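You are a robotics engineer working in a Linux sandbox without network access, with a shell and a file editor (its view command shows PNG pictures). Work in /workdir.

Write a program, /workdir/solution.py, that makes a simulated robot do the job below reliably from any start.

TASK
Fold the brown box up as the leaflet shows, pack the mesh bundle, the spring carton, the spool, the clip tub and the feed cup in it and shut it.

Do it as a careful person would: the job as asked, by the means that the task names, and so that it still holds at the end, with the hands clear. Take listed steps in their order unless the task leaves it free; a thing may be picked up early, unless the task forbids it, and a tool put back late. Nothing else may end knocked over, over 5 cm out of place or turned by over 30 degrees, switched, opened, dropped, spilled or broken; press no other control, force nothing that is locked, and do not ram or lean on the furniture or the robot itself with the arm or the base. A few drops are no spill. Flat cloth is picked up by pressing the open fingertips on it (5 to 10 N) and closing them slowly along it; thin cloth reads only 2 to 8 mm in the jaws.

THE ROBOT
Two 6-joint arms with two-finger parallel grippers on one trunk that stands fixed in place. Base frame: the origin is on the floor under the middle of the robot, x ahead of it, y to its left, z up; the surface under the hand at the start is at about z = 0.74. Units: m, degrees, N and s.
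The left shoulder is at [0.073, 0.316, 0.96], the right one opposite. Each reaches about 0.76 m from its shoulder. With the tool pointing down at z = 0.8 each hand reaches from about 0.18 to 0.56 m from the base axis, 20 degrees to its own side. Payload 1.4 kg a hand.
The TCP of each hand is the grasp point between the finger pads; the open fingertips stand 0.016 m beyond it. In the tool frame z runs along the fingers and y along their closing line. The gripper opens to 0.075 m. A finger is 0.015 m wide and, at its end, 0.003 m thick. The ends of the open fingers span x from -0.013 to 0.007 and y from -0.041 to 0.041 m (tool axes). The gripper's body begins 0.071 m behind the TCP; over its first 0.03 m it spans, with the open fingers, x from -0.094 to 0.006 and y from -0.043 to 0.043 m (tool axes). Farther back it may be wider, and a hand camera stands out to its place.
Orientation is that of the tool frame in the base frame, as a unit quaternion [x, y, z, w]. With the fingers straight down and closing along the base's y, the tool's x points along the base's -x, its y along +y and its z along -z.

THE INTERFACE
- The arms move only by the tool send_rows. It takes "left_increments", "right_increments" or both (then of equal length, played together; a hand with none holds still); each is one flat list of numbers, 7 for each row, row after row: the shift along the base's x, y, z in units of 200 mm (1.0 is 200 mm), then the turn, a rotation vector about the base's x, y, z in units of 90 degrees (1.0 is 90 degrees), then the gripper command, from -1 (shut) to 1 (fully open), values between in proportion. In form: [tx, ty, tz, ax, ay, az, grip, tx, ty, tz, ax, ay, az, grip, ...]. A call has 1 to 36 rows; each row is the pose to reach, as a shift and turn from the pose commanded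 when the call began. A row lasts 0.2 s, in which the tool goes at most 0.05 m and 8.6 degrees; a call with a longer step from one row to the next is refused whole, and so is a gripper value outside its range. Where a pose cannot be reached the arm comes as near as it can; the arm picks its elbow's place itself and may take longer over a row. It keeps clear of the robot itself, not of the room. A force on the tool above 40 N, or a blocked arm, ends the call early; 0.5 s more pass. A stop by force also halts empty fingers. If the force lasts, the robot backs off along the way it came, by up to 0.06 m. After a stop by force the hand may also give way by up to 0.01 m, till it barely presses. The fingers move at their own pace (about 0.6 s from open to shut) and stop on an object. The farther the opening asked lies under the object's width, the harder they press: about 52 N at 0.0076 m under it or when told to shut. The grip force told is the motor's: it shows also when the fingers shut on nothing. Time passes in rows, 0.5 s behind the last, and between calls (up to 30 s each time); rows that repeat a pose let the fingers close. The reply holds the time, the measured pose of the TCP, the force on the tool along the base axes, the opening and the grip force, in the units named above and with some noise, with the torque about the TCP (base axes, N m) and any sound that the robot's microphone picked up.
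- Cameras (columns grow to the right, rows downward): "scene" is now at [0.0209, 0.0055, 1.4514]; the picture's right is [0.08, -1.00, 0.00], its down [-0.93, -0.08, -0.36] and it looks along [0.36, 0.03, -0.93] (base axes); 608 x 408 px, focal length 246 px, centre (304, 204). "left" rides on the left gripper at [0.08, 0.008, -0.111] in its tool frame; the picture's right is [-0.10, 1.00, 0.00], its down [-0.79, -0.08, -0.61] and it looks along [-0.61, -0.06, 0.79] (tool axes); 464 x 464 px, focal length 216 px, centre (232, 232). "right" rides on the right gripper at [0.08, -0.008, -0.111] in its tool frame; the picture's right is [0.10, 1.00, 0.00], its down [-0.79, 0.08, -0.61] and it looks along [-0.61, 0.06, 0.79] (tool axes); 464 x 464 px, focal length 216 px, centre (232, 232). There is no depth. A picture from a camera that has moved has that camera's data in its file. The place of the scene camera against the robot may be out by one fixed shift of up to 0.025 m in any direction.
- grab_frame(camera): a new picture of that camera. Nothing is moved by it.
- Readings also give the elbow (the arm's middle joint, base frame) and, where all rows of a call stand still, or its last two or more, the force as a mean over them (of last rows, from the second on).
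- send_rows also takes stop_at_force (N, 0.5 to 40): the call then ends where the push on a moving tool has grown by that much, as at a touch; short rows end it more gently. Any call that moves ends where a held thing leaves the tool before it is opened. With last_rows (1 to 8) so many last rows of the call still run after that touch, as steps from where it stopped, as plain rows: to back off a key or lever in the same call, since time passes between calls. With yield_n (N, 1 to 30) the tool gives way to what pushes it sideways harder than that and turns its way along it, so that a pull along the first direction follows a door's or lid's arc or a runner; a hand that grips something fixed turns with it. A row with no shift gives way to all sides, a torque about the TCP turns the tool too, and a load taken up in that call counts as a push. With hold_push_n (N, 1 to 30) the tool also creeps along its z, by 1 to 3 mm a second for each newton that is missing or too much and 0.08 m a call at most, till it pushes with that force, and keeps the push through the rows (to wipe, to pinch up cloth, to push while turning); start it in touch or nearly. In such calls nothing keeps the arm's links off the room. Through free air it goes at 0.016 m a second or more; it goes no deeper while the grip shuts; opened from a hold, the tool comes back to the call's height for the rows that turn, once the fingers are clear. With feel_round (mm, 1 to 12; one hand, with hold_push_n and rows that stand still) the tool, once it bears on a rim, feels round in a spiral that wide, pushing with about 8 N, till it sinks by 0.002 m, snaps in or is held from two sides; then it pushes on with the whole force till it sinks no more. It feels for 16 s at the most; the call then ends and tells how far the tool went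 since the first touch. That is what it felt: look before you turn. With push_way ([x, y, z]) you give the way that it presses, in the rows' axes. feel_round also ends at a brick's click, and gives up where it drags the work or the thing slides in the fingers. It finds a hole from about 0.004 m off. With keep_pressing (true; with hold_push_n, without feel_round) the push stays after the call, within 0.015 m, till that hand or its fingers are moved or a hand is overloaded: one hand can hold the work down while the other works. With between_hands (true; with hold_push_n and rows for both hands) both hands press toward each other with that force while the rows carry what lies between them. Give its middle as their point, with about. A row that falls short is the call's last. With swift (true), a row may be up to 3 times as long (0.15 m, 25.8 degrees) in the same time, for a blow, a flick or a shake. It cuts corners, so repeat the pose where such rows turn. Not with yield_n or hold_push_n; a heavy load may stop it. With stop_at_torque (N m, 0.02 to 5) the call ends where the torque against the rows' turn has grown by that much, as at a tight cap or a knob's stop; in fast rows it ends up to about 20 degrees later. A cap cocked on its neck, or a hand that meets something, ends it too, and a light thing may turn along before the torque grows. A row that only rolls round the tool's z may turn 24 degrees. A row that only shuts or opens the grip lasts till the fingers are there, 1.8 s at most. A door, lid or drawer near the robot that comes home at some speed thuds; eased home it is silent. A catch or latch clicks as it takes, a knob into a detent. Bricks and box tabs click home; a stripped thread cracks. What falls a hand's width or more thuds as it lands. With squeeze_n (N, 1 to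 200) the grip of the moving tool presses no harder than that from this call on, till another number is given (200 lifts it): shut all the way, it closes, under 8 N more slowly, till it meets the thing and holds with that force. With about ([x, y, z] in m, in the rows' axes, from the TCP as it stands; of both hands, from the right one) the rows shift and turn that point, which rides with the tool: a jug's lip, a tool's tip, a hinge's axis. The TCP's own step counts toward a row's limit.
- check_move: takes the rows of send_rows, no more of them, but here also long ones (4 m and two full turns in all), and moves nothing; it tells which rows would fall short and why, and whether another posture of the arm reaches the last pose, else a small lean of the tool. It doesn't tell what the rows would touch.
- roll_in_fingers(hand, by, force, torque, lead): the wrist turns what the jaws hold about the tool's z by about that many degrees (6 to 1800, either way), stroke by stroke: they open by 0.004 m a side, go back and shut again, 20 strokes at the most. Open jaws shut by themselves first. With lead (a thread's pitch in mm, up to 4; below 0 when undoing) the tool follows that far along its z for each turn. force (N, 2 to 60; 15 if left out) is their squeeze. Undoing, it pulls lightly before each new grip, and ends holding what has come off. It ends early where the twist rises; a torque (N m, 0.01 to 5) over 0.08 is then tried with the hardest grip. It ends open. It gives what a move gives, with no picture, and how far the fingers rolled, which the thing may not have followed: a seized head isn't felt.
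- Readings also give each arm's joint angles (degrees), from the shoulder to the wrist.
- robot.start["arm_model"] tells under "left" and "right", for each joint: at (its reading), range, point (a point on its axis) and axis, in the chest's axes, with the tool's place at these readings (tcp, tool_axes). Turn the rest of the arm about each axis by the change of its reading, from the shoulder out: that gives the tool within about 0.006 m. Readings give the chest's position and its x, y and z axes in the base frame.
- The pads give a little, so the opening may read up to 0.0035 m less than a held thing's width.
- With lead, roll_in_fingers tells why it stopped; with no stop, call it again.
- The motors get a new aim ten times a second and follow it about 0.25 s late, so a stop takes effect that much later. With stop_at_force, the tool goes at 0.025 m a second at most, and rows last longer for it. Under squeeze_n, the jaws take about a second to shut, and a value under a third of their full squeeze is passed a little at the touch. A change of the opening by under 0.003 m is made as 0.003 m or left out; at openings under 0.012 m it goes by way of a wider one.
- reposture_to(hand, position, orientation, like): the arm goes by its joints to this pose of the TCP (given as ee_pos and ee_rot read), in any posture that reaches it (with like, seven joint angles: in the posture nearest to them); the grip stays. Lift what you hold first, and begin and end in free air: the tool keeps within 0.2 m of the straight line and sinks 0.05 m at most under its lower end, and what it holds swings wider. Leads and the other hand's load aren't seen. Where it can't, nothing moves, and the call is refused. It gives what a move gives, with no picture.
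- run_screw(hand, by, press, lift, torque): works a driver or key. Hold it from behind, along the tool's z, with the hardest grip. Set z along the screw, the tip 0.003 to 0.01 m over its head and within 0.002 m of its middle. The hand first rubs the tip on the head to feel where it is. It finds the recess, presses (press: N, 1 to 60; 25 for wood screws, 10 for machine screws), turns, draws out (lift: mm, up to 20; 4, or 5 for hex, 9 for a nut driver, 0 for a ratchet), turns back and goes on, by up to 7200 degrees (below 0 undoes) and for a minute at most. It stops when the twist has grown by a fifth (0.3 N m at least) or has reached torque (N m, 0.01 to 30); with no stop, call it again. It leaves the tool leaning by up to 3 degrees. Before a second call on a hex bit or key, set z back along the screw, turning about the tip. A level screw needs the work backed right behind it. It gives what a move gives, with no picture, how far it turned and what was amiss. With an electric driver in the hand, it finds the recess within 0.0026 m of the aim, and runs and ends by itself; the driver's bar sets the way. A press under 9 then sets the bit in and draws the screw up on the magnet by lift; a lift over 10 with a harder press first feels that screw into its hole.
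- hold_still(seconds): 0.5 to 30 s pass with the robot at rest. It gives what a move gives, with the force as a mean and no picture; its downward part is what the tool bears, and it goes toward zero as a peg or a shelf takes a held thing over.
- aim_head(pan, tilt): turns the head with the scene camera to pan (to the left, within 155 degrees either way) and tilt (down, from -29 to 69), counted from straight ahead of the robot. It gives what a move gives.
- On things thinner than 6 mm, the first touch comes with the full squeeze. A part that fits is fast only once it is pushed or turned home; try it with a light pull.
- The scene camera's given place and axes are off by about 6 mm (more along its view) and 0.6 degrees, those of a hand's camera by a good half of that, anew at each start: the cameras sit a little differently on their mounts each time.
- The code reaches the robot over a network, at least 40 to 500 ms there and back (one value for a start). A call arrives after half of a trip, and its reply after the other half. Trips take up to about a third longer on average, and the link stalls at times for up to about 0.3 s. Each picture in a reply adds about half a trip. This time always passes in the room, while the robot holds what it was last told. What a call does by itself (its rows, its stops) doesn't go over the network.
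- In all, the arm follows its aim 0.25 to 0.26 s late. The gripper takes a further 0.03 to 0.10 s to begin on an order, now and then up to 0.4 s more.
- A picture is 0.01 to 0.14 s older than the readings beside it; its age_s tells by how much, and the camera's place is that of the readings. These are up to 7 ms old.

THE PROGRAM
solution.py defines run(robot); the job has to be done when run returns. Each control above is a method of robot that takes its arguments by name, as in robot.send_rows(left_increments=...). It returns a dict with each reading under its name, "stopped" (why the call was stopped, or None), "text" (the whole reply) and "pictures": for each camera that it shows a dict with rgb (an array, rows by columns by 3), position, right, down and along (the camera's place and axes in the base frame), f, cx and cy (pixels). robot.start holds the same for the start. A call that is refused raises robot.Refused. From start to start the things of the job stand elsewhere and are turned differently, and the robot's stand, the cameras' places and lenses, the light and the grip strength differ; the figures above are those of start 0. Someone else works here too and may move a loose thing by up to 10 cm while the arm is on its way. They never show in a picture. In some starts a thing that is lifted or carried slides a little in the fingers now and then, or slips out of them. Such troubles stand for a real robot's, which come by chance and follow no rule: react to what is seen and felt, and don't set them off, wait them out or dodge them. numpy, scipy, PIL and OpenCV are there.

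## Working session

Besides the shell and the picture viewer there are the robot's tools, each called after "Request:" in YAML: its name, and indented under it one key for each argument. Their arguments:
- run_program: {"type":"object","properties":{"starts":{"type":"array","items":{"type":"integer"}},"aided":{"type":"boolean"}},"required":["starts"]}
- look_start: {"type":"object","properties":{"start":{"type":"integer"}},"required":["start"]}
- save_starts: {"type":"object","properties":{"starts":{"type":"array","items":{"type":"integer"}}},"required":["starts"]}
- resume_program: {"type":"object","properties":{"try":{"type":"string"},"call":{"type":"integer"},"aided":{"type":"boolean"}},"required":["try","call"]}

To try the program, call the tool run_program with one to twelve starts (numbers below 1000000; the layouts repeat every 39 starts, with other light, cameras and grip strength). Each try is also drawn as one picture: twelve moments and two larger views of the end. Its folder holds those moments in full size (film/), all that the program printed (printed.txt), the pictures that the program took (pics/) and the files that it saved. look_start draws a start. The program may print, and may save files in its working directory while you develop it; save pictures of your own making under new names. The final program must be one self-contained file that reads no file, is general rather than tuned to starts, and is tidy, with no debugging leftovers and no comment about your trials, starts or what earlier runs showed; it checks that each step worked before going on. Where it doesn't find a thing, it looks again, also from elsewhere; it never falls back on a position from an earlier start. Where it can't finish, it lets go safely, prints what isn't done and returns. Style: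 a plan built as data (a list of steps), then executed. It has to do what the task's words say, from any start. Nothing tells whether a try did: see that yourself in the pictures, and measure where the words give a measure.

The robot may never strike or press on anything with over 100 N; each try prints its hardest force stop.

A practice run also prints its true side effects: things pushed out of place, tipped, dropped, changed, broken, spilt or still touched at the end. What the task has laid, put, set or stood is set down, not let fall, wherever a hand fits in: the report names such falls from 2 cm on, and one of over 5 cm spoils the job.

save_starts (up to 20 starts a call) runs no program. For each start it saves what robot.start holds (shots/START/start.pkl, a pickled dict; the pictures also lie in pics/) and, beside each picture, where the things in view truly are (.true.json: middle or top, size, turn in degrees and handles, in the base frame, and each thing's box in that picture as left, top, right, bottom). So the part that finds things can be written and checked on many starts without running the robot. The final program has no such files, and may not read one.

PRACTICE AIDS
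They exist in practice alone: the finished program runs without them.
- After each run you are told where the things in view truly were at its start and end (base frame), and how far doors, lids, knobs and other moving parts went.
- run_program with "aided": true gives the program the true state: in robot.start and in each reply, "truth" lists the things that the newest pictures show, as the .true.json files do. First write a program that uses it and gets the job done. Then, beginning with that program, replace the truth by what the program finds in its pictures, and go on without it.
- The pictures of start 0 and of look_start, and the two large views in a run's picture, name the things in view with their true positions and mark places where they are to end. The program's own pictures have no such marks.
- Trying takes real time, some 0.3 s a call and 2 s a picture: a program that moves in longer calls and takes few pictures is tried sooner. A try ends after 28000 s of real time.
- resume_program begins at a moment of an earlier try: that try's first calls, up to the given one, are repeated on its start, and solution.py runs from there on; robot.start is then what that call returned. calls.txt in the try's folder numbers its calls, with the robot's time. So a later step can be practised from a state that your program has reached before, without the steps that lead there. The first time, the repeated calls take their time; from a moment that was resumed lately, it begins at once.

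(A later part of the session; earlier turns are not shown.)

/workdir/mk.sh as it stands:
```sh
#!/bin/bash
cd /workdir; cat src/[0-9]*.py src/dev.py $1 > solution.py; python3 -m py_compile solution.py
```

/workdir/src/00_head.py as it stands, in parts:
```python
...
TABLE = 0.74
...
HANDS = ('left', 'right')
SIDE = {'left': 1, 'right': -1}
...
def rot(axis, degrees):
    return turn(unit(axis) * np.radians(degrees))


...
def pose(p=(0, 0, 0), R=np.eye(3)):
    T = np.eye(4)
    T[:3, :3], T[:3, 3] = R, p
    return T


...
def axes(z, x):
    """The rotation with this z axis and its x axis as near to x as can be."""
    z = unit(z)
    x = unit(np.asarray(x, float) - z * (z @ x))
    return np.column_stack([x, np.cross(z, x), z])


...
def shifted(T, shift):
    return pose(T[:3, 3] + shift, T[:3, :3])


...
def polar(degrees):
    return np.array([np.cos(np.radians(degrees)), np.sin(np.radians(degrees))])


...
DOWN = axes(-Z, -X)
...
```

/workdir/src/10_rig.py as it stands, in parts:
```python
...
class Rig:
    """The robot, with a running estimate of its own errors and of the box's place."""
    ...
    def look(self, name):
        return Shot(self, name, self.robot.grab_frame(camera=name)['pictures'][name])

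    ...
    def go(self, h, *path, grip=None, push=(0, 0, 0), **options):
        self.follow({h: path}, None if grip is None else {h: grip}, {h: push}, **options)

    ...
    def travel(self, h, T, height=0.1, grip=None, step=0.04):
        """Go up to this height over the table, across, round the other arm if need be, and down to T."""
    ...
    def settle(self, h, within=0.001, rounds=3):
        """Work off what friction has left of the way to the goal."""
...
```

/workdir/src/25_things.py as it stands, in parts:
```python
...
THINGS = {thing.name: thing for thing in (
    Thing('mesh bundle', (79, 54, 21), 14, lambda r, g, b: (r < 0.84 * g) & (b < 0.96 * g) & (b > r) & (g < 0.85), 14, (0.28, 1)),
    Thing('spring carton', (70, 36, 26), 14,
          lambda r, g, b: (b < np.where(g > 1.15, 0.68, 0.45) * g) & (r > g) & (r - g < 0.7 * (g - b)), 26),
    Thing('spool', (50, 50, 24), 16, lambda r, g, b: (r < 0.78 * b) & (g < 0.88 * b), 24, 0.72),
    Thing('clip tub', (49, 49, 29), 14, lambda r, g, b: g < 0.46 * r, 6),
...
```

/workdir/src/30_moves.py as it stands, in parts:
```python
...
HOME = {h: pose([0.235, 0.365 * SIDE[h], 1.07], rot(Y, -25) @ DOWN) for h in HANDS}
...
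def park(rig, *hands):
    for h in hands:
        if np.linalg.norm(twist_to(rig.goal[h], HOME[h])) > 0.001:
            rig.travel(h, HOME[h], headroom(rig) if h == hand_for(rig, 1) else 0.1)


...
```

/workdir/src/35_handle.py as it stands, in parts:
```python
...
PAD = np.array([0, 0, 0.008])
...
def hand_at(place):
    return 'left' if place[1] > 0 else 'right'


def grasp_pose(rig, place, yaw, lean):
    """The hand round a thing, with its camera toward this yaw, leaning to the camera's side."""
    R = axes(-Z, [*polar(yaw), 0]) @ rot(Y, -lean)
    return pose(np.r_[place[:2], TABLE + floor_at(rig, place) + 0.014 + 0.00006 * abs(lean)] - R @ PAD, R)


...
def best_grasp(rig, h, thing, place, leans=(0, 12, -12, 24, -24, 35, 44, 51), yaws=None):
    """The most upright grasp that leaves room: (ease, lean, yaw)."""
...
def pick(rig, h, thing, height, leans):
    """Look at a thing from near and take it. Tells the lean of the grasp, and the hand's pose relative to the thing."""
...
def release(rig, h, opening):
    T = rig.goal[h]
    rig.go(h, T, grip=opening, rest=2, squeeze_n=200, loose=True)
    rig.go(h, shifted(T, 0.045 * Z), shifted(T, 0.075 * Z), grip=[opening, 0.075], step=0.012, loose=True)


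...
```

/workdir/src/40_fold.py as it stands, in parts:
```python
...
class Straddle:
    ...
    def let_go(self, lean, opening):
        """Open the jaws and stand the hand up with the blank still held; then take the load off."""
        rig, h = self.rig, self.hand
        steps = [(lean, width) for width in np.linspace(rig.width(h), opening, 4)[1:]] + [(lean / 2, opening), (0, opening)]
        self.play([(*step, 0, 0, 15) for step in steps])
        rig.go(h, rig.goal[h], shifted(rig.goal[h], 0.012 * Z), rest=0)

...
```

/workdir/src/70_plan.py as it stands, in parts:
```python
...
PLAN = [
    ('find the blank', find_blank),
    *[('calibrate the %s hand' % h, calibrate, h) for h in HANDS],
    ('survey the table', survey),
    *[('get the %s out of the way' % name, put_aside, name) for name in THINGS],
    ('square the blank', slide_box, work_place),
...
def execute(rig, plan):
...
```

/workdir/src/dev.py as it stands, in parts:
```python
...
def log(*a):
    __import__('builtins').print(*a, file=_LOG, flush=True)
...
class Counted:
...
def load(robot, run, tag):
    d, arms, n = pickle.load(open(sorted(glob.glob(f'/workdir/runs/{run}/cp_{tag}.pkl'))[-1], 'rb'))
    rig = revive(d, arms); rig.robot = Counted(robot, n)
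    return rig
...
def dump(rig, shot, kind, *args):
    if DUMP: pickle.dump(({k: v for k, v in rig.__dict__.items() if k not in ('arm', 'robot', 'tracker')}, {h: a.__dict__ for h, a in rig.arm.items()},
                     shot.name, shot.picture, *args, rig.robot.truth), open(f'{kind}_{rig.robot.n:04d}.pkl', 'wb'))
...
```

Request:
run_program:
  starts: [0,5,9]
  aided: true

```text
start 0: the program ran to its end; ended at 241 s after 102 calls; force stops 0; side effects: sp cup is still touched; picture: runs/144_start0/film.png
truly, at the start (base frame, m): brown box middle [0.38, 0.136, 0.741], turned -176.0 degrees; mesh bundle middle [0.323, 0.534, 0.75], turned 56.0 degrees; brown box inside top [0.38, 0.134, 0.743], turned -176.0 degrees; spring carton middle [0.298, -0.258, 0.753], turned 9.0 degrees; spool middle [0.361, 0.371, 0.752], turned 5.0 degrees; clip tub middle [0.489, 0.439, 0.754], turned 139.0 degrees; feed cup middle [0.405, -0.374, 0.755], turned 1.0 degrees; brown box right back ear middle [0.275, 0.021, 0.741], turned to 0.0 degrees (shut 90.0, open 0.0); brown box right lid wing middle [0.291, -0.085, 0.741], turned to 0.0 degrees (shut 90.0, open 0.0); brown box back wall middle [0.387, 0.028, 0.741], turned to -0.0 degrees (shut 90.0, open 0.0); brown box lid middle [0.394, -0.075, 0.741], turned to 0.0 degrees (shut 90.0, open 0.0); brown box right side middle [0.267, 0.128, 0.741], turned to 0.0 degrees (shut 90.0, open 0.0); brown box lid flap middle [0.401, -0.173, 0.741], turned to 0.0 degrees (shut 90.0, open 0.0); brown box left lid wing middle [0.498, -0.071, 0.741], turned to 0.0 degrees (shut 90.0, open 0.0); brown box left back ear middle [0.5, 0.036, 0.741], turned to 0.0 degrees (shut 90.0, open 0.0); brown box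 right front ear middle [0.26, 0.238, 0.741], turned to -0.0 degrees (shut 90.0, open 0.0)
truly, at the end (base frame, m): brown box middle [0.38, 0.136, 0.741], turned -176.0 degrees; mesh bundle middle [0.323, 0.534, 0.75], turned 56.0 degrees; brown box inside top [0.38, 0.134, 0.743], turned -176.0 degrees; spring carton middle [0.298, -0.258, 0.753], turned 9.0 degrees; spool middle [0.361, 0.371, 0.752], turned 5.0 degrees; clip tub middle [0.247, 0.351, 0.754], turned 124.0 degrees; feed cup middle [0.238, -0.366, 1.072], turned -140.0 degrees; brown box right front ear middle [0.26, 0.238, 0.741], turned to -0.0 degrees (shut 90.0, open 0.0); brown box inner wall middle [0.369, 0.293, 0.741], turned to 0.0 degrees (shut 90.0, open 0.0); brown box wall top middle [0.371, 0.269, 0.741], turned to -0.0 degrees (shut 90.0, open 0.0); brown box front wall middle [0.373, 0.244, 0.741], turned to -0.0 degrees (shut 90.0, open 0.0); brown box right side middle [0.267, 0.128, 0.741], turned to 0.0 degrees (shut 90.0, open 0.0); brown box lid flap middle [0.401, -0.173, 0.741], turned to 0.0 degrees (shut 90.0, open 0.0); brown box left front ear middle [0.485, 0.253, 0.741], turned to -0.0 degrees (shut 90.0, open 0.0); brown box right lid wing middle [0.291, -0.085, 0.741], turned to 0.0 degrees (shut 90.0, open 0.0)
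truly, parts that move: brown box right back ear turns from 90 (shut) to 0 (open) degrees: 0 at the start, 0 to 0 on the way, 0 at the end; brown box right lid wing turns from 90 (shut) to 0 (open) degrees: 0 at the start, 0 to 0 on the way, 0 at the end; brown box back wall turns from 90 (shut) to 0 (open) degrees: -0 at the start, -0 to -0 on the way, -0 at the end; brown box lid turns from 90 (shut) to 0 (open) degrees: 0 at the start, 0 to 0 on the way, 0 at the end; brown box right side turns from 90 (shut) to 0 (open) degrees: 0 at the start, 0 to 0 on the way, 0 at the end; brown box lid flap turns from 90 (shut) to 0 (open) degrees: 0 at the start, 0 to 0 on the way, 0 at the end; brown box left lid wing turns from 90 (shut) to 0 (open) degrees: 0 at the start, 0 to 0 on the way, 0 at the end; brown box left back ear turns from 90 (shut) to 0 (open) degrees: 0 at the start, 0 to 0 on the way, 0 at the end

start 5: the program ran to its end; ended at 275 s after 114 calls; force stops 1, the hardest at 48 N; side effects: sp wire was dropped, not set down; sp clips was dropped, not set down; spool was let fall 7 cm into its place; picture: runs/144_start5/film.png
truly, at the start (base frame, m): brown box middle [0.343, -0.027, 0.741], turned -162.0 degrees; mesh bundle middle [0.259, 0.275, 0.75], turned -60.0 degrees; brown box inside top [0.343, -0.029, 0.743], turned -162.0 degrees; spring carton middle [0.457, -0.391, 0.753], turned -173.0 degrees; spool middle [0.494, 0.319, 0.752], turned 176.0 degrees; clip tub middle [0.378, 0.394, 0.754], turned 156.0 degrees; feed cup middle [0.556, -0.404, 0.755], turned -154.0 degrees; brown box left front ear middle [0.415, 0.113, 0.741], turned to -0.0 degrees (shut 90.0, open 0.0); brown box inner wall middle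 [0.293, 0.123, 0.741], turned to 0.0 degrees (shut 90.0, open 0.0); brown box wall top middle [0.301, 0.099, 0.741], turned to -0.0 degrees (shut 90.0, open 0.0); brown box front wall middle [0.309, 0.076, 0.741], turned to -0.0 degrees (shut 90.0, open 0.0); brown box left side middle [0.45, 0.009, 0.741], turned to 0.0 degrees (shut 90.0, open 0.0); brown box right front ear middle [0.201, 0.042, 0.741], turned to -0.0 degrees (shut 90.0, open 0.0); brown box right lid wing middle [0.312, -0.263, 0.741], turned to 0.0 degrees (shut 90.0, open 0.0); brown box right side middle [0.235, -0.063, 0.741], turned to 0.0 degrees (shut 90.0, open 0.0); brown box lid flap middle [0.441, -0.321, 0.741], turned to 0.0 degrees (shut 90.0, open 0.0)
truly, at the end (base frame, m): brown box middle [0.343, -0.027, 0.741], turned -162.0 degrees; mesh bundle middle [0.259, 0.275, 0.75], turned -60.0 degrees; brown box inside top [0.343, -0.029, 0.743], turned -162.0 degrees; spring carton middle [0.457, -0.391, 0.753], turned -173.0 degrees; spool middle [0.498, 0.449, 0.752], turned -14.0 degrees; clip tub middle [0.366, 0.382, 0.754], turned 46.0 degrees; feed cup middle [0.342, -0.4, 0.755], turned -39.0 degrees; brown box right lid wing middle [0.312, -0.263, 0.741], turned to 0.0 degrees (shut 90.0, open 0.0); brown box lid flap middle [0.441, -0.321, 0.741], turned to 0.0 degrees (shut 90.0, open 0.0); brown box right back ear middle [0.27, -0.165, 0.741], turned to 0.0 degrees (shut 90.0, open 0.0); brown box lid middle [0.409, -0.227, 0.741], turned to 0.0 degrees (shut 90.0, open 0.0); brown box inner wall middle [0.293, 0.123, 0.741], turned to 0.0 degrees (shut 90.0, open 0.0); brown box back wall middle [0.377, -0.13, 0.741], turned to -0.0 degrees (shut 90.0, open 0.0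); brown box wall top middle [0.301, 0.099, 0.741], turned to -0.0 degrees (shut 90.0, open 0.0); brown box right side middle [0.235, -0.063, 0.741], turned to 0.0 degrees (shut 90.0, open 0.0); brown box front wall middle [0.309, 0.076, 0.741], turned to -0.0 degrees (shut 90.0, open 0.0)
truly, parts that move: brown box left front ear turns from 90 (shut) to 0 (open) degrees: -0 at the start, -0 to -0 on the way, -0 at the end; brown box inner wall turns from 90 (shut) to 0 (open) degrees: 0 at the start, 0 to 0 on the way, 0 at the end; brown box wall top turns from 90 (shut) to 0 (open) degrees: -0 at the start, -0 to -0 on the way, -0 at the end; brown box front wall turns from 90 (shut) to 0 (open) degrees: -0 at the start, -0 to -0 on the way, -0 at the end; brown box left side turns from 90 (shut) to 0 (open) degrees: 0 at the start, 0 to 0 on the way, 0 at the end; brown box right front ear turns from 90 (shut) to 0 (open) degrees: -0 at the start, -0 to -0 on the way, -0 at the end; brown box right lid wing turns from 90 (shut) to 0 (open) degrees: 0 at the start, 0 to 0 on the way, 0 at the end; brown box right side turns from 90 (shut) to 0 (open) degrees: 0 at the start, 0 to 0 on the way, 0 at the end

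start 9: the program ran to its end; ended at 362 s after 171 calls; force stops 1, the hardest at 42 N; side effects: feed cup was let fall 3 cm into its place; picture: runs/144_start9/film.png
truly, at the start (base frame, m): brown box middle [0.394, 0.124, 0.741], turned 175.0 degrees; mesh bundle middle [0.245, 0.384, 0.75], turned -72.0 degrees; brown box inside top [0.394, 0.123, 0.743], turned 175.0 degrees; spring carton middle [0.402, -0.275, 0.753], turned 45.0 degrees; spool middle [0.331, 0.404, 0.752], turned -98.0 degrees; clip tub middle [0.468, 0.414, 0.754], turned -25.0 degrees; feed cup middle [0.52, -0.25, 0.755], turned 77.0 degrees; brown box right front ear middle [0.292, 0.245, 0.741], turned to -0.0 degrees (shut 90.0, open 0.0); brown box wall top middle [0.406, 0.257, 0.741], turned to -0.0 degrees (shut 90.0, open 0.0); brown box inner wall middle [0.409, 0.281, 0.741], turned to 0.0 degrees (shut 90.0, open 0.0); brown box front wall middle [0.404, 0.232, 0.741], turned to -0.0 degrees (shut 90.0, open 0.0); brown box right side middle [0.282, 0.135, 0.741], turned to 0.0 degrees (shut 90.0, open 0.0); brown box lid flap middle [0.366, -0.184, 0.741], turned to 0.0 degrees (shut 90.0, open 0.0); brown box left front ear middle [0.517, 0.224, 0.741], turned to -0.0 degrees (shut 90.0, open 0.0); brown box right back ear middle [0.272, 0.028, 0.741], turned to 0.0 degrees (shut 90.0, open 0.0); brown box left side middle [0.507, 0.114, 0.741], turned to 0.0 degrees (shut 90.0, open 0.0)
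truly, at the end (base frame, m): brown box middle [0.394, 0.124, 0.741], turned 175.0 degrees; mesh bundle middle [0.245, 0.384, 0.75], turned -72.0 degrees; brown box inside top [0.394, 0.123, 0.743], turned 175.0 degrees; spring carton middle [0.402, -0.275, 0.753], turned 45.0 degrees; spool middle [0.288, 0.518, 0.752], turned -126.0 degrees; clip tub middle [0.368, 0.55, 0.763], turned -71.0 degrees; feed cup middle [0.403, -0.395, 0.76], turned 88.0 degrees; brown box right front ear middle [0.292, 0.245, 0.741], turned to -0.0 degrees (shut 90.0, open 0.0); brown box inner wall middle [0.409, 0.281, 0.741], turned to 0.0 degrees (shut 90.0, open 0.0); brown box wall top middle [0.406, 0.257, 0.741], turned to -0.0 degrees (shut 90.0, open 0.0); brown box front wall middle [0.404, 0.232, 0.741], turned to -0.0 degrees (shut 90.0, open 0.0); brown box right side middle [0.282, 0.135, 0.741], turned to 0.0 degrees (shut 90.0, open 0.0); brown box lid flap middle [0.366, -0.184, 0.741], turned to 0.0 degrees (shut 90.0, open 0.0); brown box left front ear middle [0.517, 0.224, 0.741], turned to -0.0 degrees (shut 90.0, open 0.0); brown box right lid wing middle [0.271, -0.079, 0.741], turned to 0.0 degrees (shut 90.0, open 0.0)
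truly, parts that move: brown box right front ear turns from 90 (shut) to 0 (open) degrees: -0 at the start, -0 to -0 on the way, -0 at the end; brown box wall top turns from 90 (shut) to 0 (open) degrees: -0 at the start, -0 to -0 on the way, -0 at the end; brown box inner wall turns from 90 (shut) to 0 (open) degrees: 0 at the start, 0 to 0 on the way, 0 at the end; brown box front wall turns from 90 (shut) to 0 (open) degrees: -0 at the start, -0 to -0 on the way, -0 at the end; brown box right side turns from 90 (shut) to 0 (open) degrees: 0 at the start, 0 to 0 on the way, 0 at the end; brown box lid flap turns from 90 (shut) to 0 (open) degrees: 0 at the start, 0 to 0 on the way, 0 at the end; brown box left front ear turns from 90 (shut) to 0 (open) degrees: -0 at the start, -0 to -0 on the way, -0 at the end; brown box right back ear turns from 90 (shut) to 0 (open) degrees: 0 at the start, 0 to 0 on the way, 0 at the end
```

```bash
cd /workdir; for s in 0 5 9; do echo == $s; grep "TRUE\|Failed\|Error\|!" runs/144_start$s/log.txt | cut -c1-150; ls runs/144_start$s/tu_* | tr '\n' ' '; done; cat off.py; sed -n '/^class Shot/,/^def /p' src/20_see.py
```

```text
== 0
  TRUE clip tub [0.286, 0.403, 0.754] 124.0 0
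   ! 56 send_rows ["left hand out of reach, approached as far as the arm can: row 17 (row 17: the arm would meet the robot's body; short by 0.001 m an
    raise Failed(stopped)
<run_path>.Failed: out of reach
  TRUE feed cup [0.343, -0.361, 0.755] 17.0 0
  TRUE feed cup [0.323, -0.378, 0.76] -86.0 87
  TRUE feed cup [0.323, -0.378, 0.76] -86.0 87
   ! 98 send_rows ["right hand out of reach, approached as far as the arm can: row 22 (row 22: the arm would meet the robot's body; short by 0.004 m a
    raise Failed(stopped)
<run_path>.Failed: out of reach
    raise Failed('no spot for the ' + thing.name)
<run_path>.Failed: no spot for the spool
runs/144_start0/tu_0088.pkl runs/144_start0/tu_0090.pkl runs/144_start0/tu_0092.pkl == 5
  TRUE clip tub [0.311, 0.382, 0.754] 141.0 0
   ! 54 send_rows ["left hand out of reach, approached as far as the arm can: row 20 (row 20: the arm would meet the robot's body; short by 0.003 m an
    raise Failed(stopped)
<run_path>.Failed: out of reach
  TRUE feed cup [0.36, -0.41, 0.755] -64.0 0
   ! 81 send_rows ['stopped in row 2 (right hand):  48 N ; the commanded pose is now the measured one', [0, 4]] | stopped in row 2 (right hand): the f
    raise Failed(stopped)
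<run_path>.Failed: stopped in row 2 (right hand): the force on the tool passed its limit at 48 N (the readings are from after the stop); the commanded
   ! 90 send_rows ['heard: thud'] | None
  TRUE spool [0.359, 0.456, 0.752] 175.0 0
   ! 109 send_rows ['the left forearm leant on something, up to 14 N', 'stopped in row 18 (left hand): the arm was blocked; the commanded pose is now 
    raise Failed(stopped)
<run_path>.Failed: stopped in row 18 (left hand): the arm was blocked; the commanded pose is now the measured one
   ! 111 send_rows ['the left forearm leant on something, up to 5 N'] | None
== 9
  TRUE clip tub [0.378, 0.492, 0.754] -40.0 0
  TRUE clip tub [0.368, 0.549, 0.763] -76.0 81
  TRUE clip tub [0.368, 0.549, 0.763] -76.0 81
   ! 79 send_rows ['the left forearm leant on something, up to 7 N'] | None
    raise Failed(stopped)
<run_path>.Failed: leant on something
  TRUE feed cup [0.373, -0.37, 0.755] 107.0 0
  TRUE feed cup [0.417, -0.382, 0.755] 104.0 0
  TRUE feed cup [0.417, -0.382, 0.755] 104.0 0
  TRUE feed cup [0.403, -0.395, 0.76] 88.0 87
  TRUE spool [0.293, 0.517, 0.752] -128.0 0
   ! 166 send_rows ['stopped in row 2 (left hand):  42 N ; the commanded pose is now the measured one', [2, 0]] | stopped in row 2 (left hand): the fo
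    raise Failed(stopped)
<run_path>.Failed: stopped in row 2 (left hand): the force on the tool passed its limit at 42 N (the readings are from after the stop); the commanded 
runs/144_start9/tu_0066.pkl runs/144_start9/tu_0068.pkl runs/144_start9/tu_0070.pkl runs/144_start9/tu_0115.pkl runs/144_start9/tu_0117.pkl runs/144_start9/tu_0119.pkl runs/144_start9/tu_0131.pkl runs/144_start9/tu_0133.pkl runs/144_start9/tu_0135.pkl import os; os.makedirs('/tmp/o',exist_ok=True); os.chdir('/tmp/o')
src=open('/workdir/solution.py').read(); exec(src)
class R0: start=None; Refused=Exception
class Shot:
    """A picture, in colours relative to the table's, and the readings that go with it."""

    def __init__(self, rig, name, picture):
        self.name, self.f, self.centre = name, picture['f'], np.array([picture['cx'], picture['cy']]) - 0.5
        self.given = pose(picture['position'], axes(picture['along'], picture['right']))
        self.own = np.zeros(picture['rgb'].shape[:2], 'f4')
        if name in HANDS:
            self.q, self.play = rig.q[name], rig.play[name]
            for part in [GRIPPER] + [(FINGER + Y * rig.width(name) / 2) * [1, s, 1] for s in (1, -1)]:
                cv2.fillConvexPoly(self.own, cv2.convexHull(self.project(self.given, apply(rig.read[name], part)).astype('i4')), 1)
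            self.own = cv2.dilate(self.own, np.ones((15, 15)))
        self.balls = np.vstack([rig.arm[h].balls(rig.tool(h)) for h in HANDS if h != name])
        self.colour = cv2.GaussianBlur(picture['rgb'].astype('f4'), (0, 0), 0.7) + 4
        if name not in rig.white:
            rig.white[name] = self.table_colour()
        self.colour /= rig.white[name]
        self.dark = 0.22 if name in HANDS else 0.45

    def table_colour(self):
        spots = np.stack(np.meshgrid(np.arange(0.33, 0.55, 0.005), np.arange(-0.55, 0.55, 0.005), TABLE), -1).reshape(-1, 3)
        colours = self.sample(self.colour, self.project(self.given, spots[~self.hides(self.given, spots)]), 0)
        level = colours.mean(1)
        grey = (level > 65) & (level < 190) & (np.ptp(colours, axis=1) < 0.27 * level)
        if grey.sum() < 50:
            raise Failed('the table is not in view')
        return np.median(colours[grey], 0).astype('f4')

    def project(self, camera, points):
        local = apply(inv(camera), points)
        return self.centre + self.f * local[..., :2] / np.maximum(local[..., 2:], 1e-3)

    def rays(self, camera, pixels):
        return np.concatenate([(pixels - self.centre) / self.f, np.ones(pixels.shape[:-1] + (1,))], -1) @ camera[:3, :3].T

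    def hides(self, camera, points):
        """Which points lie behind an arm."""
        sights, middles = points - camera[:3, 3], self.balls[:, :3] - camera[:3, 3]
        lengths = np.linalg.norm(sights, axis=-1, keepdims=True)
        along = np.clip(sights / lengths @ middles.T, 0, lengths)
        other = ((middles ** 2).sum(1) - 2 * along * (sights / lengths @ middles.T) + along ** 2 < self.balls[:, 3] ** 2).any(-1)
        return other | (self.sample(self.own, self.project(camera, points), 0) > 0)

    def sample(self, image, pixels, outside=np.nan):
        flat = pixels.reshape(-1, pixels.shape[-2] if pixels.ndim > 2 else 1, 2).astype('f4')
        values = cv2.remap(image, flat, None, cv2.INTER_LINEAR, borderValue=(outside,) * 3)
        return values.reshape(pixels.shape[:-1] + image.shape[2:])

    def plan_view(self, camera, centre, reach, cell, height=0.0):
        """The picture as seen from straight above on a level plane: its points and their colours."""
        steps = np.arange(-round(reach / cell), round(reach / cell) + 1) * cell
        points = np.stack(np.meshgrid(centre[0] + steps, centre[1] + steps, TABLE + height, indexing='ij'), -1)[:, :, 0]
        return points, self.sample(self.colour, self.project(camera, points))


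def warmth_of(colour):ls: cannot access 'runs/144_start5/tu_*': No such file or directory
```

```bash
cd /workdir; cat > tuv.py <<'E'
import sys,glob,pickle,cv2,numpy as np
ims=[]
for f in sorted(sum([glob.glob(f'/workdir/runs/{r}/tu_*.pkl') for r in sys.argv[1:]],[])):
    d,arms,cam,pic,name,tag,truth=pickle.load(open(f,'rb')); t=truth.get(name)
    if t is None: continue
    v=np.array(t['centre'])-pic['position']; z=v@pic['along']; u,w=pic['cx']+pic['f']*(v@pic['right'])/z, pic['cy']+pic['f']*(v@pic['down'])/z
    r=int(0.05*pic['f']/z); im=cv2.resize(cv2.getRectSubPix(np.ascontiguousarray(pic['rgb'][...,::-1]),(2*r,2*r),(float(u),float(w))),(180,180),interpolation=cv2.INTER_CUBIC)
    cv2.putText(im,f"{f.split('start')[1][:-4]} {t['tilt']}",(2,12),0,0.4,(0,255,255),1); ims.append(im)
while len(ims)%9: ims.append(0*ims[0])
cv2.imwrite('/workdir/m.png',np.vstack([np.hstack(ims[i:i+9]) for i in range(0,len(ims),9)]))
E
python3 tuv.py '144_*'
```

```text
(no output)
```

View /workdir/m.png

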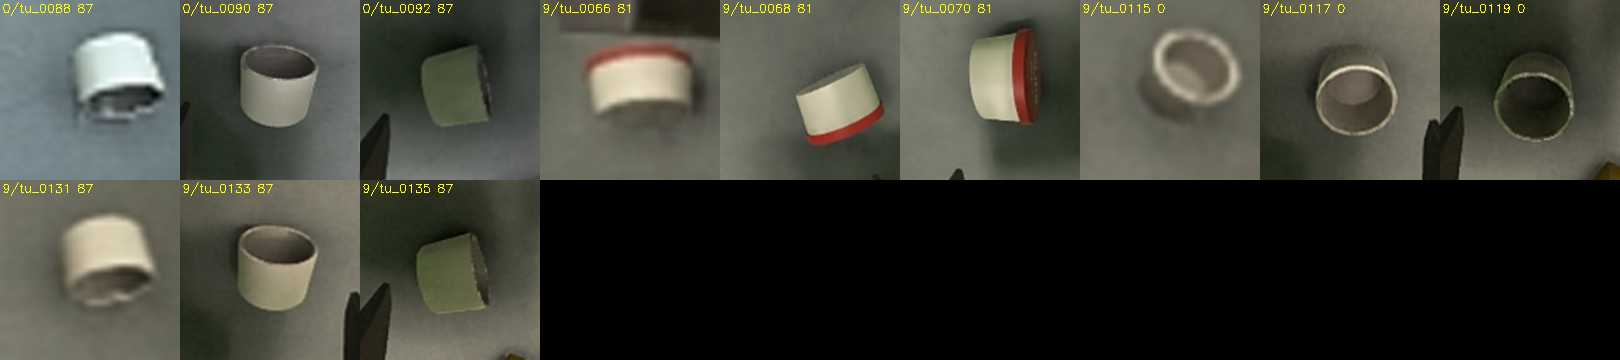

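```bash
cd /workdir; cat > tumble.py <<'E'
def true_place(rig, name):
    park(rig, *HANDS); rig.look('scene'); t = rig.robot.truth[name]; log('  TRUE', name, t['centre'], t['yaw'], t['tilt'])
    return np.array(t['centre'])
def tumble(rig, name, kind):
    thing = THINGS[name]; h = hand_at(rig.places[name]); park(rig, *HANDS)
    if best_grasp(rig, h, thing, rig.places[name])[0] < 0: return False
    def at(c, lean, yaw):
        R = axes(-Z, [*polar(yaw), 0]) @ rot(Y, -lean); return pose(c - R @ PAD, R)
    ease, lean, yaw = best_grasp(rig, h, thing, rig.places[name], (-24, -12, 0))
    if ease < 0: return False
    lean, _ = pick(rig, h, thing, 0.085, [lean])
    out = lean + (90 if kind == 'side' else 128); z = thing.length / 2 + 0.004 if out < 70 else 0.085 if out < 95 else 0.11
    best = []
    for x in (0.44, 0.48, 0.52, 0.56):
        for y in (0.2, 0.26, 0.32, 0.38, 0.44):
            c = np.array([x, SIDE[h] * y + rig.middle * 0.5, TABLE + z])
            gap = min(np.linalg.norm(c[:2] - p[:2]) for n, p in rig.places.items() if n != name)
            for yaw in (180, 150, 210):
                U = at(c, out, yaw); best.append((min(rig.ease(h, [U, shifted(U, 0.04 * Z)]), 4) + 100 * min(gap, 0.14) + 5 * y, len(best), U))
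    U = max(best)[2]
    rig.travel(h, shifted(U, 0.04 * Z), 0.13); rig.go(h, U, step=0.008, loose=True); rig.settle(h, 0.002)
    release(rig, h, 0.075); rig.travel(h, HOME[h], 0.16)
    return True
def views(rig, name, tag):
    c = true_place(rig, name); h = hand_at(c); thing = THINGS[name]
    dump(rig, rig.look('scene'), 'tu', name, tag)
    _, lean, yaw = best_grasp(rig, h, thing, np.r_[c[:2], 0], (0, 12, 24), np.arange(0, 360, 15))
    T = shifted(grasp_pose(rig, c, yaw, lean), 0.065 * Z)
    top = pose([c[0] + 0.01, c[1], TABLE + 0.1], DOWN)
    for T in (T, shifted(top, 0.05 * X)):
        if rig.ease(h, [T]) > 0:
            rig.travel(h, T, 0.1, 0.075); dump(rig, rig.look(h), 'tu', name, tag)
    rig.places[name] = np.r_[c[:2], 0]
def run(robot):
    rig = Rig(Counted(robot)); n = int(os.getcwd().split('start')[1])
    execute(rig, PLAN[:4])
    for k, name in enumerate(('clip tub', 'feed cup', 'spool', 'spring carton')):
        try:
            kind = ('side', 'over')[(n + k) % 2]
            if tumble(rig, name, kind): views(rig, name, kind)
        except Exception: log(traceback.format_exc()[-200:]); let_go(rig)
E
./mk.sh tumble.py; grep -n "^DOWN\|^TIP\|^def axes\|^def polar\|^def flat_pose\|^def rot\|^def turn\|^def pose" -A2 src/00_head.py | head -50
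```

```text
34:def turn(vec):
35-    return cv2.Rodrigues(np.asarray(vec, float))[0]
36-
--
38:def rot(axis, degrees):
39-    return turn(unit(axis) * np.radians(degrees))
40-
--
42:def rotvec(R):
43-    return Rotation.from_matrix(R).as_rotvec()
44-
--
46:def pose(p=(0, 0, 0), R=np.eye(3)):
47-    T = np.eye(4)
48-    T[:3, :3], T[:3, 3] = R, p
--
60:def axes(z, x):
61-    """The rotation with this z axis and its x axis as near to x as can be."""
62-    z = unit(z)
--
91:def polar(degrees):
92-    return np.array([np.cos(np.radians(degrees)), np.sin(np.radians(degrees))])
93-
--
104:DOWN = axes(-Z, -X)
105-
106-
--
113:TIP = np.array([0.002, 0, 0.0155])                          # the end of the shut fingers, tool frame
114-SAG = np.array([0.0, 0.07, 0.05, 0.55, 0.35, 0.0])          # degrees for each N m of weight
115-HAND_BALLS = MM * np.array([                                # the hand as balls: x, y, z, radius
```

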